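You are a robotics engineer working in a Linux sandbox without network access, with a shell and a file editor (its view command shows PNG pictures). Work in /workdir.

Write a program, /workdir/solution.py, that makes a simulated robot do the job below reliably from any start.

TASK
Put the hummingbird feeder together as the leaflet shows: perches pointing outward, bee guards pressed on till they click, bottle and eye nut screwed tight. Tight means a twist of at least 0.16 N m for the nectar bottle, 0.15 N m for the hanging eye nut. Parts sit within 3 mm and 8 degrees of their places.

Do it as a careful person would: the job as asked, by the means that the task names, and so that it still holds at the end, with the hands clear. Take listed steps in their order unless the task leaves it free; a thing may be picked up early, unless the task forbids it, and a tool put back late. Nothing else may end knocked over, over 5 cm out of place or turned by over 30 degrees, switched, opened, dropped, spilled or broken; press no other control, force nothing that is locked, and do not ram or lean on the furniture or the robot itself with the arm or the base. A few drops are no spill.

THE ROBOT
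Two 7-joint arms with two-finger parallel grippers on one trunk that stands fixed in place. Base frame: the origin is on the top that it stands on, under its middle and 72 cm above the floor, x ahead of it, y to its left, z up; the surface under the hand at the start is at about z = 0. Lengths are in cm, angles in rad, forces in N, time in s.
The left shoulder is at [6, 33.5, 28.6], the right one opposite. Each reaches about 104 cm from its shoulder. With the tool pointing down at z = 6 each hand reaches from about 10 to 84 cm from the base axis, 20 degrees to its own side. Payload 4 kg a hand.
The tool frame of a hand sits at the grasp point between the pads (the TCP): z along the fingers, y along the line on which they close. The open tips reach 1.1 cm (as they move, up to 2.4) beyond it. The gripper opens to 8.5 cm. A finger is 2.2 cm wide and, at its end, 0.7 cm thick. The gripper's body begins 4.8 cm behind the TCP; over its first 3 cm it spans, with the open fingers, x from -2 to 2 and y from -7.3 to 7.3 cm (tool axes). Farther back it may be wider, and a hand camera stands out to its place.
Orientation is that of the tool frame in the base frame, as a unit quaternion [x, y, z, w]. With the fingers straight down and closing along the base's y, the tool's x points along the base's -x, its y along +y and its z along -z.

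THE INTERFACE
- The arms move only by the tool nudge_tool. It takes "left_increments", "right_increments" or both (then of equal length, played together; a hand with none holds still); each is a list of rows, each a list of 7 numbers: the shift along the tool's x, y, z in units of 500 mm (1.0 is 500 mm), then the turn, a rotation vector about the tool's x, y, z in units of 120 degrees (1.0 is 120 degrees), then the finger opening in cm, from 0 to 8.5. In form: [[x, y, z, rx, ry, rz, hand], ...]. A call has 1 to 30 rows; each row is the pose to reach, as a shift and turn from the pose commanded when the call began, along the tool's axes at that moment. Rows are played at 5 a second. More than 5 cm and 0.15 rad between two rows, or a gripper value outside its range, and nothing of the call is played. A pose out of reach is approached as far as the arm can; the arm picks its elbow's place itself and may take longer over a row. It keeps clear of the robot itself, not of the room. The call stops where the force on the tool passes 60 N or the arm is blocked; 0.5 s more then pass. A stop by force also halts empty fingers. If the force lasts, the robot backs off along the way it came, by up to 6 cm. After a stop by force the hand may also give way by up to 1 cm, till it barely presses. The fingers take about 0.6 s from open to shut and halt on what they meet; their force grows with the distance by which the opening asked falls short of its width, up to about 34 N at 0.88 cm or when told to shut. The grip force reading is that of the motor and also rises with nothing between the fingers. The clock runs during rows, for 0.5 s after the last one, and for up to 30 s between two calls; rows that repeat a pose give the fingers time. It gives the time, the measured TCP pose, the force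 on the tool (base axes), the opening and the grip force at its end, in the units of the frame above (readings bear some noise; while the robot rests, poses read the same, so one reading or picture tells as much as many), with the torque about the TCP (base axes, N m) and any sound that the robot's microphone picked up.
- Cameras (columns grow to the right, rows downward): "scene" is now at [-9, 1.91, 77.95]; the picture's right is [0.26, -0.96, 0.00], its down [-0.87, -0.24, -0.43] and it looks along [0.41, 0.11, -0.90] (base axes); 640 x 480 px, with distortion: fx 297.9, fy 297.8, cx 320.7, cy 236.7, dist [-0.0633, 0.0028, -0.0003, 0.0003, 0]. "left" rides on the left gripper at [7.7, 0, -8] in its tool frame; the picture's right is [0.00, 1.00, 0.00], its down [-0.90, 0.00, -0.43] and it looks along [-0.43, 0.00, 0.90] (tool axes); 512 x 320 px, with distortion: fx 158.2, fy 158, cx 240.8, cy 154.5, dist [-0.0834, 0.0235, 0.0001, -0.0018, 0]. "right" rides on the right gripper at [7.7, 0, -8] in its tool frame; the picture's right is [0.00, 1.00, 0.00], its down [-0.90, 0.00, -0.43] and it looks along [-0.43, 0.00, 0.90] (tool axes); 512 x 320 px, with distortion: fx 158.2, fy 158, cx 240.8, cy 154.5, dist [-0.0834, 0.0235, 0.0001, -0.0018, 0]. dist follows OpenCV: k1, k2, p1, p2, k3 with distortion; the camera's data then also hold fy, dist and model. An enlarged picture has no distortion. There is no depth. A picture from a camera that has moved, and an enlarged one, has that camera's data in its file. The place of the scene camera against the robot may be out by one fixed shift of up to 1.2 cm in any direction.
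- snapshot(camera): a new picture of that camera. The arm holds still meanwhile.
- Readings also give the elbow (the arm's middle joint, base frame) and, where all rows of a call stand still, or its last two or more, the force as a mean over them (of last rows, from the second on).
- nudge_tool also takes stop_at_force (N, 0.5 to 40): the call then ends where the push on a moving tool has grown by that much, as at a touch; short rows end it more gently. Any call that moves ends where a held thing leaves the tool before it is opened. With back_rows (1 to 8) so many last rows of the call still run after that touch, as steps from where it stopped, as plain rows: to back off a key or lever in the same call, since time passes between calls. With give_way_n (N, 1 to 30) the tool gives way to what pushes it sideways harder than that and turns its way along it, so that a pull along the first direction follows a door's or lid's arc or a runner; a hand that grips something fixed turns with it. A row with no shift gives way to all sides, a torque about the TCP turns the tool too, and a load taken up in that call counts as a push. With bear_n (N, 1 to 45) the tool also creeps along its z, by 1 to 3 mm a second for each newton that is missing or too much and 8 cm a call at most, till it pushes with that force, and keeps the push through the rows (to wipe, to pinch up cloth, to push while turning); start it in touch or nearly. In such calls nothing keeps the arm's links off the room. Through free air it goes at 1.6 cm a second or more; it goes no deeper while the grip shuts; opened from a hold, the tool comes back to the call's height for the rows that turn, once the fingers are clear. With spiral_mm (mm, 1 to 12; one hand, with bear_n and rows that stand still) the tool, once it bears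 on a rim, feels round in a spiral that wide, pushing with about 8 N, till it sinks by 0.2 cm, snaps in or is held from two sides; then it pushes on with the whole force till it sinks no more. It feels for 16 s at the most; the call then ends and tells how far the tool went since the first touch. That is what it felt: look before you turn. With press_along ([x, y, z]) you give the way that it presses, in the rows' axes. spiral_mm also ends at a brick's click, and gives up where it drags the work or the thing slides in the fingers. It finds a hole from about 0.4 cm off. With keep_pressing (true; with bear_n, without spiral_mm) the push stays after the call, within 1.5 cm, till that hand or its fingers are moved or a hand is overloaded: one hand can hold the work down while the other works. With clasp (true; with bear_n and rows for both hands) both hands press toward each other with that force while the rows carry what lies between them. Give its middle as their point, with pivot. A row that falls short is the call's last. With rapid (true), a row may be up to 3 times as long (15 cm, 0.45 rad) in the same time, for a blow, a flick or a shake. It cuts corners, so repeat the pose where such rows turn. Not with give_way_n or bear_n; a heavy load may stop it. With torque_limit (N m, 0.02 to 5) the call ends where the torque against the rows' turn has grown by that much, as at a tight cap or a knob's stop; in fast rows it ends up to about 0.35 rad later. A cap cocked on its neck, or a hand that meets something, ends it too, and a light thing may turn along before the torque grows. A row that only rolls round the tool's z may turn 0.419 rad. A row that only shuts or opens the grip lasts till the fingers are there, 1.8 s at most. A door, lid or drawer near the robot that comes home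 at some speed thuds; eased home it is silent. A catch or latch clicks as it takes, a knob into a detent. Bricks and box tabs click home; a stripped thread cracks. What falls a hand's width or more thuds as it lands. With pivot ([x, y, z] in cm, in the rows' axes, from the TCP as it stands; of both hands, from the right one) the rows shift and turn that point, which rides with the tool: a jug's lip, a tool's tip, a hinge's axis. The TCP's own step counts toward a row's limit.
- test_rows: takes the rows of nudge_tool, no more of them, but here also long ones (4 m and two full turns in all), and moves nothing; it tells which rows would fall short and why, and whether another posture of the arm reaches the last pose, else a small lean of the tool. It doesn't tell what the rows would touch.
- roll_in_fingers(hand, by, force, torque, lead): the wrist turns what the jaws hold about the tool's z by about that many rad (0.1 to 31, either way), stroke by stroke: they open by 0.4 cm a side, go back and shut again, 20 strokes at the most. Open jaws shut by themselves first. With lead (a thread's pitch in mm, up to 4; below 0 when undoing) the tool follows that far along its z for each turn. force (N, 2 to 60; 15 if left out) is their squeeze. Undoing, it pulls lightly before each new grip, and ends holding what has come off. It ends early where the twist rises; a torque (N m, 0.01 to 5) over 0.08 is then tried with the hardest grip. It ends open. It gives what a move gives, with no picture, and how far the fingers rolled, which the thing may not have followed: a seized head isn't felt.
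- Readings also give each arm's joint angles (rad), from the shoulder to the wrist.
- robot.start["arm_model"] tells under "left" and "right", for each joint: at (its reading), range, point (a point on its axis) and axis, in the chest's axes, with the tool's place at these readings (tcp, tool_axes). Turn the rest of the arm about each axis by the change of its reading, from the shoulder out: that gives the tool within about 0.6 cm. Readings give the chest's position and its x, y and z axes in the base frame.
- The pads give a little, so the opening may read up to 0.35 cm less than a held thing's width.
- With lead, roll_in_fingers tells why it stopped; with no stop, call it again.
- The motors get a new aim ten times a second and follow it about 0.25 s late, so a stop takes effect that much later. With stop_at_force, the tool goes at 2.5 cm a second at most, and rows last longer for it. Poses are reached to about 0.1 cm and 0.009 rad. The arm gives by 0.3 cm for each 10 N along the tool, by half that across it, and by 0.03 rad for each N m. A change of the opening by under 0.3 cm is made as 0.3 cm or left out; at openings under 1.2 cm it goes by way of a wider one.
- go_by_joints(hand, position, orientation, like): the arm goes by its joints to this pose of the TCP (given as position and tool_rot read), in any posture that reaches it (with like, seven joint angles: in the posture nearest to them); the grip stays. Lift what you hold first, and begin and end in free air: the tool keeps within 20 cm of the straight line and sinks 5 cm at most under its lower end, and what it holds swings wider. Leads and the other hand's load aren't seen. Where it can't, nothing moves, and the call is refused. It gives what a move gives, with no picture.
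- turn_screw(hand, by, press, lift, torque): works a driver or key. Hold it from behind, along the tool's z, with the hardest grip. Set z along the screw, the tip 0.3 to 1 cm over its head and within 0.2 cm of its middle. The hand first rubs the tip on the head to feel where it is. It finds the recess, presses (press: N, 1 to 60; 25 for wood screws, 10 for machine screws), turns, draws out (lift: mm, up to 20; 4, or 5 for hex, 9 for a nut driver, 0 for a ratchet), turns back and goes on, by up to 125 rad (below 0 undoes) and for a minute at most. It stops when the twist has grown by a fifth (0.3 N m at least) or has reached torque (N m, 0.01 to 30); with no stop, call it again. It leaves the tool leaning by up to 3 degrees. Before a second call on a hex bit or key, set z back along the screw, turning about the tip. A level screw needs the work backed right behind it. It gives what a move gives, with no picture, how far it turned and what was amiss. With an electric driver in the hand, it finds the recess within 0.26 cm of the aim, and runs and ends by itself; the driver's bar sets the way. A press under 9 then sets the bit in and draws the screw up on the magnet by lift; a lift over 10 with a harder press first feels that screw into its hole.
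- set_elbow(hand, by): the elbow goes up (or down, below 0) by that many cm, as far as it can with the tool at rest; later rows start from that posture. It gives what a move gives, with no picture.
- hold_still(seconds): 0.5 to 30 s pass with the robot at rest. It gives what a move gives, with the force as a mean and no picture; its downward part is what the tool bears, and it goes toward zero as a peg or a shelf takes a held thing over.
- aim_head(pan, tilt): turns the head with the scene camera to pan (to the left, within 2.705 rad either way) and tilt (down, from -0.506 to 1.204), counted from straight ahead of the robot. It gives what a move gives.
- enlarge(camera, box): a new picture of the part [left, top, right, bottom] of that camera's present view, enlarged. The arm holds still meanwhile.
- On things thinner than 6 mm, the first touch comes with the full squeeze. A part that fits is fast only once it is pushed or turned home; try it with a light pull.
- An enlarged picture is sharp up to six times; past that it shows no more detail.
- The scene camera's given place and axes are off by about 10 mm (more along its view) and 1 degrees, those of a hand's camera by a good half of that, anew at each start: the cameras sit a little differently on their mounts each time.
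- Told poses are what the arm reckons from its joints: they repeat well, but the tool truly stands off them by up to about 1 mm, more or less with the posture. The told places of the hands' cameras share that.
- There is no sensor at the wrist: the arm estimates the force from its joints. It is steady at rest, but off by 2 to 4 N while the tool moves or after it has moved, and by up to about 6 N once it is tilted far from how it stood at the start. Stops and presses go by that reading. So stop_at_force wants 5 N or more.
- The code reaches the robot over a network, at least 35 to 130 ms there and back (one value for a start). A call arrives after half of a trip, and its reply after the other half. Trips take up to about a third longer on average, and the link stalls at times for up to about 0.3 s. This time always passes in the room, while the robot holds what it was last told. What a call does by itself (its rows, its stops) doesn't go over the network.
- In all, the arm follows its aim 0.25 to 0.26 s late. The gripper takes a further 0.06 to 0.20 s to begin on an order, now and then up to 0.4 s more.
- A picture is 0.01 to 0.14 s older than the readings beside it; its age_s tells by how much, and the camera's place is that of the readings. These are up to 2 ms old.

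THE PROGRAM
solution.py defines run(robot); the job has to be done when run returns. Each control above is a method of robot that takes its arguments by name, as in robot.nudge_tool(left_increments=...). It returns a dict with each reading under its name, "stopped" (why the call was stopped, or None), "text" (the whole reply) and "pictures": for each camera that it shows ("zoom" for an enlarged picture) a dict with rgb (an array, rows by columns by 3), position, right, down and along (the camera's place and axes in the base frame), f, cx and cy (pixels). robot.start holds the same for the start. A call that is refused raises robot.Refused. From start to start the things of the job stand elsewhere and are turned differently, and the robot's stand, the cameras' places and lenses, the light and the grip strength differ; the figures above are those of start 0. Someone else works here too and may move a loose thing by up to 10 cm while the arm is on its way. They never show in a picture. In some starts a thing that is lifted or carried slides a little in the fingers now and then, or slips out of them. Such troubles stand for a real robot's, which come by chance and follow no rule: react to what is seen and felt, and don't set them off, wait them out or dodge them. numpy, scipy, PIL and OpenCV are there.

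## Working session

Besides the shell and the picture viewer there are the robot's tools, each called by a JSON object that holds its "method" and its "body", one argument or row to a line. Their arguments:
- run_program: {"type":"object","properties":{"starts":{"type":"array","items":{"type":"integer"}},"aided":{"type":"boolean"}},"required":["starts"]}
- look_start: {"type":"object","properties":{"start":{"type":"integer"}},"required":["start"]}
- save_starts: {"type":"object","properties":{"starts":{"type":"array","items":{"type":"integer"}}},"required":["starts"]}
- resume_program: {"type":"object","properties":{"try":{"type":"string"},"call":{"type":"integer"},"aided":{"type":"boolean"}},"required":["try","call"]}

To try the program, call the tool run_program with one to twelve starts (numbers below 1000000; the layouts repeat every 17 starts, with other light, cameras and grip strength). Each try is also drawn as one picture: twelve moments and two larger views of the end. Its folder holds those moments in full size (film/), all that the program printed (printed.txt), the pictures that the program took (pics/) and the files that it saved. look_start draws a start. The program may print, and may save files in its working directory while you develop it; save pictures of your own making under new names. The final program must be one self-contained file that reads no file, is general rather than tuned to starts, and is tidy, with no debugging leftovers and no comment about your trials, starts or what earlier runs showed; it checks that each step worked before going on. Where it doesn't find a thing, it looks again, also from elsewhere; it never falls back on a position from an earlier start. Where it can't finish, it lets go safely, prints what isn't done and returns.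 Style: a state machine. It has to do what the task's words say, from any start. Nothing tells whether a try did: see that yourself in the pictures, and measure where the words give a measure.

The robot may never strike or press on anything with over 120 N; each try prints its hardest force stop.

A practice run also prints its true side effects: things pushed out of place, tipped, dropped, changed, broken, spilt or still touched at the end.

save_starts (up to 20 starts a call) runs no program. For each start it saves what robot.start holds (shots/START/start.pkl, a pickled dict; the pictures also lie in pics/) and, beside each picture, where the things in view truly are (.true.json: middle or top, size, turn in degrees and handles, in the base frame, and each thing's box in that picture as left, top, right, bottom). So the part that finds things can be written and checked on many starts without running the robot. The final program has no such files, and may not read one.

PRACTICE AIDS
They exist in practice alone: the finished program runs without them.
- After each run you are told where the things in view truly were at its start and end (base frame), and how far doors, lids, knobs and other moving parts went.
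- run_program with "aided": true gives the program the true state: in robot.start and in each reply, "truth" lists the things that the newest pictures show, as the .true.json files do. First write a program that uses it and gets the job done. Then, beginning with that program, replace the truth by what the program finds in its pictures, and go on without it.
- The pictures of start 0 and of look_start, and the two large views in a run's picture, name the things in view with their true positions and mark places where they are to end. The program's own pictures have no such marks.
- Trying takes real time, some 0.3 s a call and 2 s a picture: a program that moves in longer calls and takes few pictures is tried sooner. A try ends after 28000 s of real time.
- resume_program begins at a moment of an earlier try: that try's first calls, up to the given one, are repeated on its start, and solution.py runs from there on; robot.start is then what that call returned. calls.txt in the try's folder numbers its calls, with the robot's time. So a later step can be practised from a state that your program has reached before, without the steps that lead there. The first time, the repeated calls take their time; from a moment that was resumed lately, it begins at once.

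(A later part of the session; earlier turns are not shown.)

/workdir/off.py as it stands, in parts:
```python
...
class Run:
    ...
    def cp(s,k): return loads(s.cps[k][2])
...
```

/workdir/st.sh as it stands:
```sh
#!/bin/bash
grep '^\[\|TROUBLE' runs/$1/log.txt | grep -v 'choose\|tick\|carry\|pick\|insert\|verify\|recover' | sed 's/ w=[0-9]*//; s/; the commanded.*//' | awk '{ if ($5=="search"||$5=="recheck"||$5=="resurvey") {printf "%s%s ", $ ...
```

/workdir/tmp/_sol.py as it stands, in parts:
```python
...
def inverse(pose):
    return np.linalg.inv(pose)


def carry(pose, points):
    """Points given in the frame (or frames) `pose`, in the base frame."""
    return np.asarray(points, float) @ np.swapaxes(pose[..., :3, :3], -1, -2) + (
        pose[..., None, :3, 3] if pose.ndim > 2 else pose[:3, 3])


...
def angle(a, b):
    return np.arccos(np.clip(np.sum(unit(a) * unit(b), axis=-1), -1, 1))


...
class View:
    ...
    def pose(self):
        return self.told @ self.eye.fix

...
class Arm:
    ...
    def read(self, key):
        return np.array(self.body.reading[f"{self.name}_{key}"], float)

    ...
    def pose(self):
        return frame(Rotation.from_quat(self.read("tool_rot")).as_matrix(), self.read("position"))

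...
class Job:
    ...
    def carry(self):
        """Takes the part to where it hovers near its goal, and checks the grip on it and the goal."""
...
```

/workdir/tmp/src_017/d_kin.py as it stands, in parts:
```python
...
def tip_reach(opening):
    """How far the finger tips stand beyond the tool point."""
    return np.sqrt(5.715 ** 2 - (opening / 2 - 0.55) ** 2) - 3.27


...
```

```bash
cd /workdir && export OMP_NUM_THREADS=1 && grep -n "def nut_meshes" -A26 src/c_parts.py; grep -n "def nut_grips" -A16 src/c_parts.py; grep -n "def tip_reach" -A30 src/d_kin.py; cat > tmp/w2.py <<'E'
exec(open('off.py').read())
for d in sorted(glob.glob('runs/01[5-9]_*')):
    R=Run(d[5:])
    for k,(n,name,b) in enumerate(R.cps[:-2]):
        if name=='pick':
            j=R.cp(k)
            if j.part.kind.name==sys.argv[1]:
                g=j.plan.grasp; tip=carry(g,Z*tip_reach(j.plan.width)); seq=[c[1] for c in R.cps[k+1:k+4]]
                arm=j.plan.arm.name
                ws=[(r[arm+'_grip_width'],r[arm+'_grasp_force']) for m,(nm,kk,r) in R.calls.items() if n<m<=R.cps[k+1][0] and arm+'_grip_width' in r and nm=='nudge_tool' and kk[arm+'_increments'][-1][6]==0] if True else 0
                print(d[5:],k,'seat' if j.plan.goal.step else 'side','tilt',int(np.degrees(np.arccos(j.part.pose[2,2]))),'w',j.plan.width,'tip',tip,'z',g[:3,2],'y',g[:3,1],ws,' '.join(s[:4] for s in seq))
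E
python tmp/w2.py "eye nut" 2>&1 | sed 's/start//; s/  */ /g'
```

```text
133:def nut_meshes():
134-    return [lathe([(0, 0.9), (0.51, 0.9), (0.51, 0), (1.18, 0), (1.18, 1.11), (0, 1.11)]),
135-            placed(shift(0, 0, 2.6) @ turn(Y * PI / 2), hoop(1.2, 0.233))]
136-
137-
138-def nut_grips():
139-    eye = [(0, y, z) for y in (-0.8, 0.8) for z in (1.8, 2.6, 3.4)]
140-    return ([Grip(axis, eye, 0.47) for axis in (X, -X)]
141-            + [Grip(axis, [(0, 0, z) for z in (0.3, 0.55, 0.8)], 2.37, exact=False) for axis in (X, -X, Y, -Y)]
142-            + [Grip(axis, [(0, 0, z) for z in (2.3, 2.6, 2.9)], 2.87, exact=False) for axis in (Y, -Y)])
143-
144-
145-def bottle_meshes():
146-    body = lathe([(0, 0), (1.15, 0), (1.15, 1.39), (2.12, 1.39), (2.12, 1.79), (1.35, 1.79), (2.5, 3.57),
147-                  (2.745, 4.05), (2.745, 12.2), (2.65, 12.5), (2.33, 12.71), (2.33, 13.29), (0, 13.29)], 32)
148-    return [body] + [pipe(2.7, 2.76, 5.83 + 1.53 * k, 5.95 + 1.53 * k, 32) for k in range(4)]
149-
150-
151-def rack_meshes():
152-    posts = [block((-0.88, 0.88), (0.82, 2.58), (0.5, 2.6)), block((-0.8, 0.8), (-0.75, -0.25), (0.5, 2.95))]
153-    return [block((-15.45, 15.45), (-2.93, 2.93), (0, 1.1))] + [
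154-        placed(shift(6.6 * k, 0, 0), post) for k in range(-2, 3) for post in posts]
155-
156-
157-TUBE_CIRCLE, SOCKET_CIRCLE, FIFTH = 4.7, 8.15, 2 * PI / 5
158-STUD = disc(0.365, 13.25, 16.42, 16)
159-TUMBLED = np.arange(20, 180, 20)
138:def nut_grips():
139-    eye = [(0, y, z) for y in (-0.8, 0.8) for z in (1.8, 2.6, 3.4)]
140-    return ([Grip(axis, eye, 0.47) for axis in (X, -X)]
141-            + [Grip(axis, [(0, 0, z) for z in (0.3, 0.55, 0.8)], 2.37, exact=False) for axis in (X, -X, Y, -Y)]
142-            + [Grip(axis, [(0, 0, z) for z in (2.3, 2.6, 2.9)], 2.87, exact=False) for axis in (Y, -Y)])
143-
144-
145-def bottle_meshes():
146-    body = lathe([(0, 0), (1.15, 0), (1.15, 1.39), (2.12, 1.39), (2.12, 1.79), (1.35, 1.79), (2.5, 3.57),
147-                  (2.745, 4.05), (2.745, 12.2), (2.65, 12.5), (2.33, 12.71), (2.33, 13.29), (0, 13.29)], 32)
148-    return [body] + [pipe(2.7, 2.76, 5.83 + 1.53 * k, 5.95 + 1.53 * k, 32) for k in range(4)]
149-
150-
151-def rack_meshes():
152-    posts = [block((-0.88, 0.88), (0.82, 2.58), (0.5, 2.6)), block((-0.8, 0.8), (-0.75, -0.25), (0.5, 2.95))]
153-    return [block((-15.45, 15.45), (-2.93, 2.93), (0, 1.1))] + [
154-        placed(shift(6.6 * k, 0, 0), post) for k in range(-2, 3) for post in posts]
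111:def tip_reach(opening):
112-    """How far the finger tips stand beyond the tool point."""
113-    return np.sqrt(5.715 ** 2 - (opening / 2 - 0.55) ** 2) - 3.27
114-
115-
116-def beads(start, end, radius, count):
117-    return [(*point, radius) for point in np.linspace(start, end, count)]
118-
119-
120-def finger_balls(opening):
121-    """Both fingers' last 4 cm, in the tool frame."""
122-    y, z = opening / 2, tip_reach(opening)
123-    one = [ball for back in (0.36, 0.9, 1.45) for ball in beads((-0.77, y + 0.36, z - back), (0.77, y + 0.36, z - back), 0.41, 4)]
124-    one += [(x, y + 0.65, z - back, 0.72) for x in (-0.55, 0.55) for back in (2.2, 3.0)]
125-    return np.vstack([one, np.multiply(one, (1, -1, 1, 1))])
126-
127-
128-@functools.lru_cache(None)
129-def hand_balls(opening):
130-    """The hand with its fingers and cameras, in the tool frame."""
131-    y, z, shut = opening / 2, tip_reach(opening), 1 - opening / OPEN
132-    knuckle, elbow = np.array([0, y + 2.4, z - 5.2]), np.array([0, 6.2 - 0.7 * shut, -8.7 + 2.3 * shut])
133-    one = [(x, y + 1.0, z - 4.2, 1.1) for x in (-0.95, 0.95)] + beads(knuckle, elbow, 1.45, 3)
134-    one += [(x, y / 2 + 1.1, z / 2 - 6.1, 1.4) for x in (-0.95, 0.95)] + [(0, 1.6, -8.9, 3.3)]
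135-    one += [(-4.0, 1.0, -10.8, 2.2), (-4.0, 1.0, -13.8, 2.2), (5.9, 3.2, -15.8, 2.5)]
136-    middle = [(0, 0, -11.6, 4.6), (0, 0, -15.5, 4.6), (5.9, 0, -15.8, 2.5), (5.3, 0, -10.8, 1.6), (8.4, 0, -9.6, 2.5)]
137-    return np.vstack([finger_balls(opening), one, np.multiply(one, (1, -1, 1, 1)), middle])
138-
139-
140-@functools.lru_cache(None)
141-def hand_screens(opening):
015_51 179 side tilt 110 w 2.87 tip [0.04 0. 1.98] z [ 0.98 0. -0.17] y [ 0. -1. 0.] [(0.0, 31.3)] reco choo look
015_51 184 side tilt 109 w 2.37 tip [0.11 0. 0.14] z [ 0.87 0. -0.5 ] y [0. 1. 0.] [(2.36, 39.8), (2.36, 39.8)] carr set_ choo
015_51 190 seat tilt 0 w 0.47 tip [0. 0. 1.5] z [ 0. 0. -1.] y [-1. 0. 0.] [(0.48, 37.5), (0.48, 38.1)] carr inse veri
015_53 203 side tilt 109 w 2.37 tip [0.8 0. 0.55] z [ 1. 0. -0.] y [ 0. -1. 0.] [(2.37, 35.9), (2.37, 35.9)] carr set_ choo
015_53 209 seat tilt 0 w 0.47 tip [0. 0. 1.5] z [ 0. 0. -1.] y [-1. 0. 0.] [(0.48, 33.9), (0.48, 33.9)] carr reco choo
015_53 215 side tilt 109 w 2.37 tip [0.42 0. 0.4 ] z [ 0.94 0. -0.34] y [ 0. -1. 0.] [(2.4, 36.3), (2.4, 35.5)] carr set_ choo
015_53 221 seat tilt 0 w 0.47 tip [ 0. -0. 1.5] z [ 0. -0. -1.] y [1. 0. 0.] [(0.48, 33.3), (0.48, 33.3)] carr inse veri
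015_54 192 side tilt 109 w 2.87 tip [-0.23 0. 1.62] z [ 0.77 0. -0.64] y [0. 1. 0.] [(2.89, 29.0), (2.89, 28.6)] carr set_ choo
015_54 198 seat tilt 0 w 0.47 tip [ 0. -0. 1.5] z [ 0. -0. -1.] y [1. 0. 0.] [(0.47, 26.4), (0.47, 27.1)] carr inse veri
015_56 228 side tilt 108 w 2.87 tip [0.04 0. 1.98] z [ 0.98 0. -0.17] y [ 0. -1. 0.] [(2.88, 44.3), (0.0, 34.8)] carr reco choo
015_56 234 side tilt 108 w 2.87 tip [0.04 0. 1.98] z [ 0.98 0. -0.17] y [ 0. -1. 0.] [(2.88, 44.0), (2.88, 44.1)] carr set_ choo
015_56 240 seat tilt 0 w 0.47 tip [ 0. -0. 1.5] z [ 0. -0. -1.] y [1. 0. 0.] [(0.48, 41.9), (0.48, 41.3)] carr inse veri
015_61 208 side tilt 108 w 2.37 tip [-1.03 0. 0.93] z [-0.94 0. 0.34] y [ 0. -1. 0.] [(2.37, 30.0), (2.37, 29.6)] carr reco choo
015_61 214 side tilt 109 w 2.87 tip [0.35 0. 1.72] z [-0.77 0. -0.64] y [ 0. -1. 0.] [(2.88, 29.4), (2.88, 30.2)] carr set_ choo
015_61 220 seat tilt 0 w 0.47 tip [0. 0. 1.5] z [ 0. 0. -1.] y [-1. 0. 0.] [] look choo look
015_61 225 seat tilt 0 w 0.47 tip [ 0. -0. 1.5] z [ 0. -0. -1.] y [1. 0. 0.] [(0.48, 27.3), (0.48, 27.0)] carr inse veri
015_62 200 side tilt 108 w 2.87 tip [-0.06 0. 1.98] z [ 0.94 0. -0.34] y [ 0. -1. 0.] [(2.88, 44.7), (2.88, 44.8)] carr set_ choo
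015_62 206 seat tilt 0 w 0.47 tip [ 0. -0. 1.5] z [ 0. -0. -1.] y [1. 0. 0.] [(0.47, 41.7), (0.47, 42.1)] carr inse veri
016_63 231 side tilt 109 w 2.87 tip [-0.23 0. 1.62] z [ 0.77 0. -0.64] y [0. 1. 0.] [(2.89, 29.3), (2.89, 29.8)] carr set_ choo
016_63 237 seat tilt 0 w 0.47 tip [0. 0. 1.5] z [ 0. 0. -1.] y [-1. 0. 0.] [(0.48, 27.5), (0.48, 27.9)] carr inse veri
016_64 236 side tilt 109 w 2.37 tip [0.13 0. 1.08] z [-0.34 0. 0.94] y [0. 1. 0.] [(2.32, 38.4), (0.0, 28.1)] carr reco choo
016_64 242 side tilt 108 w 2.37 tip [-0.45 0. 1.44] z [0.17 0. 0.98] y [ 0. -1. 0.] [(2.37, 37.8), (2.37, 37.8)] carr set_ choo
016_64 248 side tilt 108 w 2.37 tip [0.3 0. 0.5] z [ 0.98 0. -0.17] y [ 0. -1. 0.] [(2.39, 38.2), (2.39, 37.8)] carr set_ choo
016_64 254 seat tilt 0 w 0.47 tip [0. 0. 1.5] z [ 0. 0. -1.] y [-1. 0. 0.] [(0.48, 35.9), (0.0, 30.2)] carr reco choo
016_64 260 seat tilt 0 w 0.47 tip [0. 0. 1.5] z [ 0. 0. -1.] y [-1. 0. 0.] [(0.48, 36.1), (0.0, 30.7)] carr reco choo
016_64 266 seat tilt 0 w 0.47 tip [0. 0. 1.5] z [ 0. 0. -1.] y [-1. 0. 0.] [(0.48, 35.5), (0.48, 35.5)] carr inse veri
016_69 214 side tilt 109 w 2.87 tip [0.3 0. 2. ] z [ 1. 0. -0.] y [ 0. -1. 0.] [(2.89, 27.0), (2.89, 26.8)] carr reco choo
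016_69 228 side tilt 109 w 2.37 tip [0.85 0. 0.54] z [0.94 0. 0.34] y [ 0. -1. 0.] [(2.36, 26.4), (2.36, 26.9)] carr set_ choo
016_69 234 side tilt 109 w 2.37 tip [0.3 0. 0.5] z [ 0.98 0. -0.17] y [ 0. -1. 0.] [(2.39, 27.4), (2.39, 26.8)] carr reco choo
016_69 242 side tilt 108 w 2.87 tip [-0.06 0. 1.98] z [ 0.94 0. -0.34] y [ 0. -1. 0.] [(2.89, 26.5), (2.89, 27.0)] carr set_ choo
016_69 248 seat tilt 0 w 0.47 tip [ 0. -0. 1.5] z [ 0. -0. -1.] y [1. 0. 0.] [(0.49, 24.9), (0.49, 24.9)] carr inse veri
016_71 238 side tilt 108 w 2.87 tip [-0.23 0. 1.62] z [ 0.77 0. -0.64] y [0. 1. 0.] [(2.88, 33.7), (2.88, 33.7)] carr set_ choo
016_71 244 seat tilt 0 w 0.47 tip [0. 0. 1.5] z [ 0. 0. -1.] y [-1. 0. 0.] [(0.48, 31.3), (0.48, 31.4)] carr inse veri
016_74 200 side tilt 109 w 2.87 tip [-0.06 0. 1.98] z [ 0.94 0. -0.34] y [ 0. -1. 0.] [(0.0, 16.7)] reco choo look
016_74 205 side tilt 109 w 2.37 tip [-0.13 0. 0.24] z [ 0.64 0. -0.77] y [0. 1. 0.] [(2.4, 20.8), (2.4, 21.2)] carr set_ choo
016_74 211 seat tilt 0 w 0.47 tip [0. 0. 1.5] z [ 0. 0. -1.] y [-1. 0. 0.] [(0.49, 18.2), (0.49, 18.8)] carr inse veri
016_75 222 side tilt 109 w 2.37 tip [0.44 0. 0.47] z [ 0.98 0. -0.17] y [ 0. -1. 0.] [(2.37, 38.9), (2.37, 39.0)] carr set_ choo
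016_75 228 seat tilt 0 w 0.47 tip [ 0. -0. 1.5] z [ 0. -0. -1.] y [1. 0. 0.] [(0.48, 36.5), (0.48, 36.2)] carr inse veri
016_77 242 side tilt 109 w 2.87 tip [-0.23 0. 1.62] z [ 0.77 0. -0.64] y [0. 1. 0.] [(2.88, 29.6), (2.88, 30.0)] carr set_ choo
016_77 248 seat tilt 0 w 0.47 tip [0. 0. 1.5] z [ 0. 0. -1.] y [-1. 0. 0.] [(0.48, 27.1), (0.48, 27.3)] carr inse veri
017_68 193 side tilt 108 w 2.87 tip [-0.06 0. 1.98] z [ 0.94 0. -0.34] y [ 0. -1. 0.] [(0.0, 26.3)] reco choo look
017_68 200 side tilt 108 w 2.87 tip [-0.06 0. 1.98] z [ 0.94 0. -0.34] y [ 0. -1. 0.] [(0.0, 25.4)] reco choo look
017_68 205 side tilt 108 w 2.37 tip [-0.13 0. 0.24] z [ 0.64 0. -0.77] y [0. 1. 0.] [(2.35, 32.6), (2.35, 32.8)] carr set_ choo
017_68 211 seat tilt 0 w 0.47 tip [0. 0. 1.5] z [ 0. 0. -1.] y [-1. 0. 0.] [(0.49, 30.3), (0.49, 30.3)] carr inse veri
017_70 190 side tilt 109 w 2.87 tip [0.3 0. 2. ] z [ 1. 0. -0.] y [ 0. -1. 0.] [(2.84, 42.3), (2.84, 43.3)] carr set_ choo
017_70 196 seat tilt 0 w 0.47 tip [0. 0. 1.5] z [ 0. 0. -1.] y [-1. 0. 0.] [(0.47, 40.0), (0.47, 40.5)] carr inse veri
017_73 251 side tilt 109 w 2.87 tip [-0.04 0. 1.98] z [-0.98 0. -0.17] y [0. 1. 0.] [(0.0, 24.9)] reco choo look
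017_73 266 side tilt 109 w 2.87 tip [-0.01 0. 1.69] z [ 0.98 0. -0.17] y [ 0. -1. 0.] [(0.9, 31.2)] reco choo look
017_73 273 side tilt 109 w 2.37 tip [0.42 0. 0.4 ] z [ 0.94 0. -0.34] y [ 0. -1. 0.] [(2.37, 32.2), (2.37, 31.7)] carr reco choo
017_73 279 side tilt 109 w 2.37 tip [0.82 0. 0.33] z [0.87 0. 0.5 ] y [0. 1. 0.] [(2.4, 31.4), (2.4, 31.7)] carr set_ choo
017_73 285 side tilt 109 w 2.87 tip [-0.23 0. 1.62] z [ 0.77 0. -0.64] y [0. 1. 0.] [(2.88, 31.6), (2.88, 31.7)] carr set_ choo
017_73 291 seat tilt 0 w 0.47 tip [0. 0. 1.5] z [ 0. 0. -1.] y [-1. 0. 0.] [(0.48, 29.5), (0.0, 23.9)] carr reco choo
017_73 297 seat tilt 0 w 0.47 tip [0. 0. 1.5] z [ 0. 0. -1.] y [-1. 0. 0.] [(0.48, 29.7), (0.48, 28.8)] carr repl carr
017_78 230 side tilt 108 w 2.37 tip [0.75 0. 0.82] z [0.94 0. 0.34] y [ 0. -1. 0.] [(2.36, 43.1), (2.36, 42.5)] carr set_ choo
017_78 236 side tilt 107 w 2.87 tip [-0.12 0. 1.52] z [ 0.77 0. -0.64] y [0. 1. 0.] [(2.84, 42.6), (2.84, 43.0)] carr set_ choo
017_78 242 seat tilt 0 w 0.47 tip [0. 0. 1.5] z [ 0. 0. -1.] y [-1. 0. 0.] [(0.49, 40.7), (0.49, 40.0)] carr inse veri
017_79 219 side tilt 109 w 2.87 tip [-0.23 0. 1.62] z [ 0.77 0. -0.64] y [0. 1. 0.] [(2.83, 26.8), (2.83, 27.1)] carr reco choo
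017_79 225 seat tilt 0 w 0.47 tip [0. 0. 1.5] z [ 0. 0. -1.] y [-1. 0. 0.] [(0.47, 25.0), (0.47, 24.5)] carr inse veri
017_80 208 side tilt 109 w 2.87 tip [-0.23 0. 1.62] z [ 0.77 0. -0.64] y [0. 1. 0.] [(2.84, 39.0), (2.84, 38.3)] carr set_ choo
017_80 214 seat tilt 0 w 0.47 tip [0. 0. 1.5] z [ 0. 0. -1.] y [-1. 0. 0.] [(0.49, 36.5), (0.49, 36.0)] carr inse veri
017_81 182 side tilt 109 w 2.37 tip [-0.16 0. 1.39] z [0.17 0. 0.98] y [ 0. -1. 0.] [(2.31, 36.8), (2.31, 37.1)] carr set_ choo
017_81 188 side tilt 109 w 2.37 tip [0.44 0. 0.47] z [ 0.98 0. -0.17] y [ 0. -1. 0.] [(2.38, 36.7), (2.38, 36.8)] carr set_ choo
017_81 194 seat tilt 0 w 0.47 tip [0. 0. 1.5] z [ 0. 0. -1.] y [-1. 0. 0.] [(0.49, 34.6), (0.49, 34.8)] carr inse veri
017_83 234 side tilt 109 w 2.37 tip [0.42 0. 0.4 ] z [ 0.94 0. -0.34] y [ 0. -1. 0.] [(2.36, 23.9), (2.36, 23.6)] carr set_ choo
017_83 242 seat tilt 0 w 0.47 tip [0. 0. 1.5] z [ 0. 0. -1.] y [-1. 0. 0.] [(0.47, 21.5), (0.0, 19.2)] carr reco choo
017_83 248 seat tilt 0 w 0.47 tip [0. 0. 1.5] z [ 0. 0. -1.] y [-1. 0. 0.] [(0.47, 21.7), (0.0, 19.3)] carr reco choo
017_83 254 seat tilt 0 w 0.47 tip [ 0. -0. 1.5] z [ 0. -0. -1.] y [1. 0. 0.] [(0.47, 21.6), (0.0, 18.8)] carr reco choo
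017_83 260 seat tilt 0 w 0.47 tip [ 0. -0. 1.5] z [ 0. -0. -1.] y [1. 0. 0.] [(0.47, 21.8), (0.47, 21.8)] carr reco choo
017_83 266 side tilt 109 w 2.87 tip [-0.23 0. 1.62] z [ 0.77 0. -0.64] y [0. 1. 0.] [(2.89, 23.8), (2.89, 23.9)] carr set_ choo
017_83 272 seat tilt 0 w 0.47 tip [0. 0. 1.5] z [ 0. 0. -1.] y [-1. 0. 0.] [(0.47, 21.5), (0.47, 21.8)] carr inse veri
017_84 197 side tilt 108 w 2.37 tip [1.03 0. 0.93] z [0.94 0. 0.34] y [0. 1. 0.] [(2.37, 42.0), (2.37, 42.1)] carr set_ choo
017_84 203 side tilt 109 w 2.87 tip [-0.17 0. 1.7 ] z [ 0.94 0. -0.34] y [ 0. -1. 0.] [(2.83, 41.6), (2.83, 41.8)] carr reco choo
017_84 209 side tilt 109 w 2.37 tip [-0.75 0. 0.82] z [-0.94 0. 0.34] y [ 0. -1. 0.] [(2.37, 41.7), (2.37, 41.9)] carr set_ choo
017_84 215 side tilt 109 w 2.37 tip [0.11 0. 0.14] z [ 0.87 0. -0.5 ] y [0. 1. 0.] [(2.37, 42.2), (2.37, 41.3)] carr reco choo
017_84 223 side tilt 109 w 2.87 tip [-0.03 0. 1.65] z [ 0.94 0. -0.34] y [ 0. -1. 0.] [(2.89, 42.0), (2.89, 42.1)] carr set_ choo
017_84 229 seat tilt 0 w 0.47 tip [ 0. -0. 1.5] z [ 0. -0. -1.] y [1. 0. 0.] [(0.48, 39.2), (0.48, 39.5)] carr inse veri
017_86 224 side tilt 109 w 2.37 tip [0.15 0. 0.85] z [ 1. 0. -0.] y [ 0. -1. 0.] [(2.33, 44.0), (2.33, 43.4)] carr set_ choo
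017_86 230 seat tilt 0 w 0.47 tip [ 0. -0. 1.5] z [ 0. -0. -1.] y [1. 0. 0.] [(0.48, 40.9), (0.48, 41.6)] carr inse veri
017_88 239 side tilt 109 w 2.87 tip [-0.23 0. 1.62] z [ 0.77 0. -0.64] y [0. 1. 0.] [(2.88, 34.0), (2.88, 33.7)] carr reco choo
017_88 245 side tilt 109 w 2.87 tip [-0.03 0. 1.65] z [ 0.94 0. -0.34] y [ 0. -1. 0.] [(2.88, 33.4), (2.88, 33.6)] carr set_ choo
017_88 251 seat tilt 0 w 0.47 tip [ 0. -0. 1.5] z [ 0. -0. -1.] y [1. 0. 0.] [(0.47, 31.8), (0.47, 31.3)] carr inse veri
```

```bash
cd /workdir && export OMP_NUM_THREADS=1 && sed -n 1,132p src/c_parts.py; sed -n 157,180p src/c_parts.py; cat > tmp/w3.py <<'E'
exec(open('off.py').read())
import re
st=collections.defaultdict(collections.Counter)
for d in sorted(glob.glob('runs/01[5-9]_*')):
    R=Run(d[5:]); txt=open(d+'/log.txt').read(); blocks=re.split(r'\n(?=\[\d+\] #)',txt)
    for k,(n,name,b) in enumerate(R.cps[:-3]):
        if name=='pick':
            j=R.cp(k); kind=j.part.kind; g=j.plan.grasp
            if j.plan.rough: key=(kind.name,'rough',0)
            else:
                grip=min([x for x in kind.grips if abs(x.width-j.plan.width)<1e-6],key=lambda x:angle(x.axis,g[:3,1]))
                l=carry(inverse(g),grip.places.mean(0)); key=(kind.name,j.plan.width,round(tip_reach(j.plan.width)-l[2],2))
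            out='miss' if 'not as planned' in blocks[k] else 'block' if 'did not get' in blocks[k] else None
            if not out:
                if R.cps[k+1][1]!='carry': continue
                out='slip' if 'TROUBLE' in blocks[k+1] and ('left the tool' in blocks[k+1] or 'slipped' in blocks[k+1]) else 'ok'
            st[key][out]+=1
for k in sorted(st,key=str): print(k,dict(st[k]))
E
python tmp/w3.py | sed 's/np.float64//g'
```

```text
# ---------------------------------------------------------------- the things on the table

USUAL, RESTING, LEANING = range(3)


class Grip:
    """A way to pinch a part: the closing axis, the places that the pads should cover, and the width.

    Only an exact grip is good enough for putting the part on the feeder.
    """

    def __init__(self, axis, places, width, exact=True):
        self.axis, self.places, self.width, self.exact = unit(axis), np.array(places, float), width, exact


def round_grips(width, heights, count=12, spread=0.0, off_centre=0.0, exact=True):
    """Grips across the z axis, from evenly spaced sides."""
    return [Grip(turn(Z * a)[:3, 0], carry(turn(Z * a), [(off_centre * (-1) ** k, y, z) for z in heights
                                                       for y in {-spread, 0.0, spread}]), width, exact)
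            for k, a in enumerate(np.arange(count) * 2 * PI / count)]


class Kind:
    """A sort of thing. Its z axis points up when it is assembled.

    period: the turn about z that leaves it looking the same, 0 if any does.
    rests: the (tilt, spin) angles in degrees at which it lies on a table, the handiest first.
    leans: other tilts at which it may be found.
    drops: how far it may be tipped from its handiest rest and still fall back when it is let go.
    inner: the weight of the edges inside its silhouette.
    """

    def __init__(self, name, meshes, colour=None, count=1, period=2 * PI, rests=((0, 0),), leans=(),
                 drops=(), grips=(), inner=1.0, spacing=0.25):
        self.name, self.colour, self.count, self.period = name, colour, count, period
        self.grips, self.inner = list(grips), inner
        self.solid = Solid(*meshes, spacing=spacing)
        self.tree = cKDTree(self.solid.cloud)
        self.spacing, self.paints = spacing, [(colour, self.solid)]
        self.girth = norm(self.solid.points[:, :2]).max()
        self.balls = as_balls(thinned(self.solid.cloud, self.solid.radius / 3.5), 0.1)
        self.twins = [turn(Z * a) for a in np.arange(0, 2 * PI - 0.01, period or PI / 6)]
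        self.rests = [turn(Y * tilt * DEG) @ turn(Z * spin * DEG) for tilt, spin in rests]
        self.drops = [[turn(turn(Z * a)[:3, 1] * tip * DEG) @ self.rests[0] for a in np.arange(16 if tip else 1) * PI / 8]
                      for tip in drops]
        spins = np.arange(0, period, PI / 6) if period > PI / 2 else [0.0]
        tipped = [turn(Y * tilt * DEG) @ turn(Z * spin) for tilt in leans for spin in spins]
        self.attitudes, self.ranks = [], []
        for k, lie in enumerate(self.rests + tipped):
            span = max(period, 0.1) if abs(lie[2, 2]) > 0.999 else 2 * PI
            yaws = np.arange(0, span - 0.01, np.clip(0.8 / self.solid.radius, 4 * DEG, 15 * DEG))
            self.attitudes += [self.lowered(turn(Z * yaw) @ lie) for yaw in yaws]
            self.ranks += [USUAL if k == 0 else RESTING if k < len(rests) else LEANING] * len(yaws)
        self.attitudes = np.array(self.attitudes)

    def lowered(self, pose, level=0.0):
        """The pose, moved up or down until the lowest point is at a level."""
        return shift(0, 0, level - carry(pose, self.solid.points)[:, 2].min()) @ pose

    def twin_near(self, pose, other):
        """Of the poses that look like the given one, the nearest to another."""
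        rot = pose[:3, :3].T @ other[:3, :3]
        spin = np.arctan2(rot[1, 0] - rot[0, 1], rot[0, 0] + rot[1, 1])
        return pose @ turn(Z * (spin - wrap(spin, self.period) if self.period else spin))

    def at_rest(self, pose):
        """The nearest pose in which it would lie on the table, and how far it has to tip for that."""
        up = pose[2, :3]
        ups = [(rest @ twin)[2, :3] for rest in self.rests for twin in self.twins]
        if self.period < PI / 2:
            ups = [np.r_[unit(up[:2] + 1e-9) * norm(other[:2]), other[2]] for other in ups]
        nearest = min(ups, key=lambda other: angle(up, other))
        tip = rotvec(swing(pose[:3, :3] @ nearest, Z)[:3, :3])
        return self.lowered(turn_about(tip, carry(pose, self.solid.middle)) @ pose), norm(tip)


def pipe(inner, outer, bottom, top, sides=24):
    return lathe([(inner, bottom), (outer, bottom), (outer, top), (inner, top), (inner, bottom)], sides)


def disc(radius, bottom, top, sides=24):
    return lathe([(0, bottom), (radius, bottom), (radius, top), (0, top)], sides)


def basin_meshes():
    dish = lathe([(0, 0), (7.02, 0), (7.02, 2.0), (6.62, 2.0), (6.62, 0.3), (1.6, 0.3), (1.6, 3.4),
                  (1.32, 3.4), (1.32, 1.0), (0, 1.0)], 48)
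    tube = lathe([(0, 0.25), (0.37, 0.25), (0.37, 3.9), (0.3, 4.08), (0.17, 4.08), (0.17, 4.05), (0, 4.05)], 16)
    socket = lathe([(0, 0), (0.72, 0), (0.72, 1.8), (0.44, 1.8), (0.325, 1.65), (0.325, 0.4), (0, 0.4)],
                   4, np.sqrt(2))
    return [dish] + repeated(5, placed(shift(TUBE_CIRCLE, 0, 0), tube),
                             placed(shift(SOCKET_CIRCLE, 0, 0) @ turn(Z * PI / 4), socket))


def cover_meshes():
    plate = lathe([(1.9, 0), (7.2, 0), (7.2, 0.35), (2.3, 0.35), (2.3, 1.4), (1.9, 1.4), (1.9, 0)], 48)
    return [plate] + repeated(5, placed(shift(TUBE_CIRCLE, 0, 0), disc(0.485, 0.34, 0.355, 16)))


def flower_meshes():
    phi = np.arange(40) * PI / 20
    aside = wrap(phi, FIFTH) / (PI / 5)
    notch = 0.2 * aside ** 2 + 0.05 * aside ** 4
    rings = [(0.575, 0), (1.68 - 1.1 * notch, 0), (1.825 - notch, 0.2), (1.905 - notch, 0.37), (1.905 - notch, 0.89),
             (0.91, 0.775), (0.91, 0.9), (0.575, 0.9), (0.45, 0.77), (0.45, 0.13), (0.575, 0)]
    return [skin([np.column_stack([r * np.cos(phi), r * np.sin(phi), z + 0 * phi]) for r, z in rings])]


def guard_meshes():
    arc, around = np.linspace(0, PI, 9)[:, None], np.arange(10) * PI / 5
    out = 0.083 * np.cos(around)
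    rib = skin(np.stack([(0.767 + out) * np.cos(arc), 0.083 * np.sin(around) + 0 * arc,
                         0.7 + (0.865 + out) * np.sin(arc)], -1))
    return [pipe(0.79, 0.856, 0, 0.7)] + [placed(turn(Z * k * PI / 4), rib) for k in range(4)]


def perch_meshes():
    return [block((-0.635, 0.635), (-0.635, 0.635), (0, 1.29), 0.08),
            block((-0.29, 0.29), (-0.29, 0.29), (-1.2, 0.1), 0.05),
            block((0, 3.4), (-0.24, 0.24), (0.36, 0.84), 0.07), rod((3.4, -1.5, 0.6), (3.4, 1.5, 0.6), 0.3)]


def perch_grips():
    face = [(x, 0, z) for x in (-0.35, 0.35) for z in (0.4, 0.9)]
    shaft = [(x, 0, 0.6) for x in (1.2, 1.85, 2.5)]
    ends = [(1.53, y, 0.6) for y in (-0.4, 0, 0.4)]
    return ([Grip(axis, face, 1.3) for axis in (Y, -Y)]
            + [Grip(axis, shaft, 0.5, exact=False) for axis in (Y, -Y, Z, -Z)]
            + [Grip(axis, ends, 4.35, exact=False) for axis in (X, -X)])


TUBE_CIRCLE, SOCKET_CIRCLE, FIFTH = 4.7, 8.15, 2 * PI / 5
STUD = disc(0.365, 13.25, 16.42, 16)
TUMBLED = np.arange(20, 180, 20)

BASIN = Kind("basin", basin_meshes(), "white", period=FIFTH)
COVER = Kind("cover", cover_meshes(), "red", period=FIFTH, leans=(10, 20), grips=round_grips(4.6, (0.8, 1.2), 20))
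COVER.paints.append(("white", Solid(disc(1.9, 0, 1.4), *repeated(5, placed(shift(TUBE_CIRCLE, 0, 0), disc(0.4, 0, 2.1, 8))))))
FLOWER = Kind("flower", flower_meshes(), "white", 5, FIFTH, ((0, 0), (180, 0)), TUMBLED, (0, 30, 50, 62),
              round_grips(3.6, (0.65,), 10, 0.7, 0.09) + round_grips(3.6, (0.42,), 10, 0, 0.09, exact=False),
              spacing=0.15)
GUARD = Kind("bee guard", guard_meshes(), "gold", 5, PI / 4, ((0, 0), (90, 0), (117, 0)), (20, 40, 60, 140, 160, 180),
             (0, 12, 24), round_grips(1.7, (0.3, 0.5, 0.7), 16), inner=0.5, spacing=0.1)
PERCH = Kind("perch", perch_meshes(), "green", 5, rests=((23.5, 0), (174, 0), (88, 108), (88, -108)), leans=TUMBLED,
             drops=(0, 15, 28, 45), grips=perch_grips(), inner=0.3, spacing=0.15)
BOTTLE = Kind("bottle", bottle_meshes() + [STUD], "red", period=0, rests=((90, 0), (0, 0)), leans=(70, 80, 100, 110),
              grips=round_grips(5.55, (10.2, 10.8, 11.4)) + round_grips(5.55, (7.4, 8.0, 8.6)), spacing=0.35)
BOTTLE.paints += [("gold", Solid(STUD)), ("white", BOTTLE.solid)]
MOAT = Kind("ant moat", [lathe([(0.45, 0), (2.25, 0), (2.66, 2.15), (2.38, 2.15), (2.0, 0.3), (0.9, 0.3), (0.9, 2.0),
                                (0.57, 2.0), (0.45, 1.85), (0.45, 0)], 32)],
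            "green", period=0, rests=((0, 0), (180, 0)), leans=TUMBLED, drops=(0, 25, 45, 57),
            grips=round_grips(5.3, (1.5, 1.8, 2.1)) + round_grips(5.3, (1.67,), exact=False))
MOAT.paints.append(("white", MOAT.solid))
NUT = Kind("eye nut", nut_meshes(), "gold", period=PI, rests=((0, 0), (109, 0)), leans=TUMBLED, drops=(0, 12, 24),
           grips=nut_grips(), spacing=0.15)
('ant moat', (5.3), (1.1)) {'ok': 4}
('ant moat', (5.3), (1.5)) {'ok': 22}
('bee guard', 'rough', 0) {'slip': 1}
('bee guard', (1.7), (0.15)) {'ok': 20, 'slip': 1}
('bee guard', (1.7), (0.3)) {'ok': 150, 'miss': 3, 'slip': 2, 'block': 1}
('bee guard', (1.7), (0.6)) {'ok': 1}
('bottle', (5.55), (-0.3)) {'ok': 1}
('bottle', (5.55), (0.1)) {'ok': 1}
('bottle', (5.55), (0.6)) {'ok': 1}
('bottle', (5.55), (1.1)) {'ok': 4}
('bottle', (5.55), (1.5)) {'ok': 7}
('bottle', (5.55), (1.59)) {'ok': 1}
('bottle', (5.55), (1.85)) {'ok': 3}
('bottle', (5.55), (2.0)) {'ok': 11, 'slip': 1}
('bottle', (5.55), (2.5)) {'ok': 4}
('bottle', (5.55), (2.6)) {'ok': 3}
('bottle', (5.55), (2.9)) {'ok': 1}
('bottle', (5.55), (3.24)) {'ok': 1}
('cover', 'rough', 0) {'ok': 1}
('cover', (4.6), (0.15)) {'ok': 1}
('cover', (4.6), (0.3)) {'ok': 8, 'slip': 1}
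('cover', (4.6), (0.45)) {'ok': 27, 'miss': 1, 'slip': 2, 'block': 1}
('eye nut', (0.47), (1.1)) {'ok': 24, 'slip': 8}
('eye nut', (2.37), (0.15)) {'ok': 3}
('eye nut', (2.37), (0.3)) {'ok': 2, 'slip': 2}
('eye nut', (2.37), (0.45)) {'ok': 4, 'slip': 2}
('eye nut', (2.37), (0.6)) {'ok': 1}
('eye nut', (2.37), (0.8)) {'ok': 6}
('eye nut', (2.37), (1.1)) {'slip': 1, 'ok': 1}
('eye nut', (2.87), (0.15)) {'miss': 6, 'slip': 2, 'ok': 3}
('eye nut', (2.87), (0.3)) {'ok': 4, 'slip': 1}
('eye nut', (2.87), (0.45)) {'ok': 7, 'slip': 2}
('eye nut', (2.87), (0.6)) {'ok': 1}
('flower', (3.6), (-0.08)) {'miss': 1}
('flower', (3.6), (0.0)) {'miss': 2}
('flower', (3.6), (0.03)) {'miss': 1}
('flower', (3.6), (0.04)) {'ok': 3}
('flower', (3.6), (0.07)) {'ok': 1}
('flower', (3.6), (0.15)) {'ok': 3}
('flower', (3.6), (0.3)) {'ok': 30, 'slip': 1}
('flower', (3.6), (0.45)) {'ok': 168, 'miss': 8, 'slip': 5, 'block': 2}
('perch', 'rough', 0) {'ok': 5, 'slip': 1}
('perch', (0.5), (0.15)) {'ok': 1}
('perch', (0.5), (0.3)) {'ok': 2}
('perch', (0.5), (0.45)) {'ok': 4}
('perch', (0.5), (0.6)) {'ok': 7}
('perch', (0.5), (0.8)) {'ok': 5}
('perch', (1.3), (0.15)) {'ok': 9}
('perch', (1.3), (0.3)) {'ok': 30, 'slip': 1}
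('perch', (1.3), (0.45)) {'ok': 105, 'slip': 5}
('perch', (1.3), (0.6)) {'ok': 2}
('perch', (1.3), (0.8)) {'ok': 4}
('perch', (1.3), (1.1)) {'ok': 25, 'slip': 1}
('perch', (1.3), (1.5)) {'ok': 17}
('perch', (4.35), (0.3)) {'ok': 2}
```

```bash
cd /workdir && export OMP_NUM_THREADS=1 && for s in 78 79 84 88 68; do echo == $s; grep -B5 -A4 "TROUBLE the grip on the [fb]\|did not get\|does not go\|has moved" runs/017_start$s/log.txt | grep -v 'choose\|recover' | sed 's/; the commanded pose.*//; s/ w=[0-9]*//; s/cpu=[0-9]* //' | cut -c1-150; done
```

```text
== 78
[52] #205 t=396 look flower [ 11.44 -42.08  -0.  ] tilt 0 s 0.79
[53] #212 t=412 make_plan flower [ 11.57 -42.21   0.05] tilt 0 s 0.77
   transfer left seat 0  0.91 lean 40>40 w 3.6 open 5.4 5.4 to [ 24.16 -27.79   2.41] tilt 0
[54] #212 t=412 pick 
   216 track True [-0.07  0.04  0.01 -0.5   1.48 -0.16] z 0.02 s 0.89
TROUBLE the grip on the flower is not as planned
[57] #221 t=427 look flower [ 11.5  -42.17   0.07] tilt 2 s 0.89
[58] #225 t=439 make_plan flower [ 12.38 -42.06   0.06] tilt 0 s 0.79
   transfer left seat 0  0.80 lean 40>40 w 3.6 open 5.4 5.4 to [ 24.16 -27.79   2.41] tilt 0
[59] #225 t=439 pick 
   229 track True [-0.09  0.14 -0.01 -0.4   1.31 -0.12] z 0.01 s 0.90
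TROUBLE the grip on the flower is not as planned
[62] #234 t=463 resurvey 
--
    local [ 0.43 -0.3  -0.  ] 0.22 0.00
   895 nudge_tool stopped in row 8 (right hand): the force on the tool changed by as much as was asked
   896 nudge_tool stopped in row 5 (right hand): it sank and bears again, or is held from two sides
    spiral [-0.01  0.02  2.95] -> [-0.04 -0.49  1.7 ]
   899 track_feeder False [0. 0. 0. 0. 0. 0.] s [0.12 0.1 ]
TROUBLE the ant moat does not go onto its seat
[214] #899 t=1789 replan 
[215] #899 t=1789 carry 
   902 measure_load True [-0.02  0.    0.01  0.09 -0.22 -0.05] s 0.56 w 5.2 y -0.22
== 79
[5] #56 t=159 make_plan cover [51.71 13.13 -0.1 ] tilt 0 s 0.86
   transfer left seat 0  7.38 lean 0>0 w 4.6 open 6.4 6.4 to [40.56 -6.58  1.98] tilt 0
[6] #56 t=159 pick 
   60 track True [ 0.02 -0.08 -0.01 -0.16  0.12 -0.  ] z -0.14 s 0.88
   62 nudge_tool stopped in row 9 (left hand): the force on the tool changed by as much as was asked
TROUBLE the fingers did not get to the cover
[9] #63 t=178 look cover [51.73 13.05 -0.1 ] tilt 0 s 0.88
--
[60] #234 t=477 make_plan flower [10.49 22.77 -0.03] tilt 0 s 0.82
   transfer right seat 0  1.43 lean 0>0 w 3.6 open 5.4 5.4 to [36.25 -8.42  2.4 ] tilt 0
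[61] #234 t=477 pick 
   238 track True [ 0.06  0.07  0.    0.   -0.    0.09] z -0.03 s 0.87
   240 nudge_tool  {'right hand out of reach, approached as far as the arm can': 'row 7 (row 7: the arm would meet the other arm; short by 0.6 cm and 
TROUBLE the fingers did not get to the flower
[64] #241 t=494 look flower [10.55 22.84 -0.03] tilt 0 s 0.87
[65] #245 t=498 make_plan flower [10.59 22.86 -0.02] tilt 0 s 0.82
== 84
   438 nudge_tool  {'right hand out of reach, approached as far as the arm can': "row 24 (row 24: the arm would meet the robot's body; short by 0.7 cm
   440 track True [-0.03  0.02  0.   -0.35 -0.33  0.52] z -0.00 s 0.82
   441 nudge_tool  {'right hand out of reach, approached as far as the arm can': "row 1 (row 1: the arm would meet the robot's body; short by 0.9 cm a
   442 nudge_tool  {'right hand out of reach, approached as far as the arm can': "row 2 (row 2: the arm would meet the robot's body; short by 0.4 cm a
   443 nudge_tool  {'right hand out of reach, approached as far as the arm can': "row 1 (row 1: the arm would meet the robot's body; short by 0.6 cm a
TROUBLE the fingers did not get to the bee guard
[114] #443 t=878 look bee guard [17.51 29.96  0.01] tilt 1 s 0.82
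[115] #447 t=883 make_plan bee guard [17.48 29.9  -0.03] tilt 0 s 0.74
== 88
   286 nudge_tool stopped in row 11 (right hand): the force on the tool changed by as much as was asked
   287 nudge_tool stopped in row 5 (right hand): it sank and bears again, or is held from two sides
    spiral [-0.08  0.09  1.16] -> [0.07 0.17 0.55]
   290 track_feeder False [0. 0. 0. 0. 0. 0.] s [0.34 0.12]
   293 measure_load True [ -0.12   0.08  -0.23  -3.61 -15.27  -3.57] s 0.73 w 3.17 y -0.01
TROUBLE the flower has moved in the fingers
[76] #293 t=589 replan 
[77] #293 t=589 carry 
   296 measure_load True [-0.    0.01  0.   -0.21 -0.1   0.02] s 0.70 w 3.17 y -0.00
--
[91] #344 t=680 look bee guard [ 51.54 -16.25  -0.  ] tilt 0 s 0.68
[92] #348 t=687 make_plan bee guard [ 51.65 -16.44  -0.03] tilt 0 s 0.82
   transfer right seat 0  0.97 lean 0>0 w 1.7 open 3.5 3.5 to [52.93  7.38  3.27] tilt 0
[93] #348 t=687 pick 
   352 track True [-0.06  0.08  0.02 -0.71 -0.32 -0.02] z -0.02 s 0.90
TROUBLE the grip on the bee guard is not as planned
[96] #357 t=701 look bee guard [35.52 -5.63 -0.03] tilt 0 s 0.62
[97] #361 t=706 make_plan bee guard [35.63 -5.67 -0.03] tilt 0 s 0.80
== 68
[101] #372 t=669 look bee guard [ 33.5  -24.77  -0.01] tilt 0 s 0.75
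[102] #376 t=674 make_plan bee guard [ 33.44 -24.59  -0.  ] tilt 0 s 0.81
   transfer right seat 0  0.82 lean 0>0 w 1.7 open 3.5 3.5 to [24.61 16.11  3.39] tilt 0
[103] #376 t=674 pick 
   380 track True [ 0.07 -0.02  0.02  0.55  0.1   0.17] z 0.01 s 0.85
TROUBLE the grip on the bee guard is not as planned
[106] #385 t=689 look bee guard [  7.23 -12.63   0.01] tilt 0 s 0.77
[107] #392 t=707 make_plan bee guard [  7.22 -12.56   0.01] tilt 0 s 0.81
```

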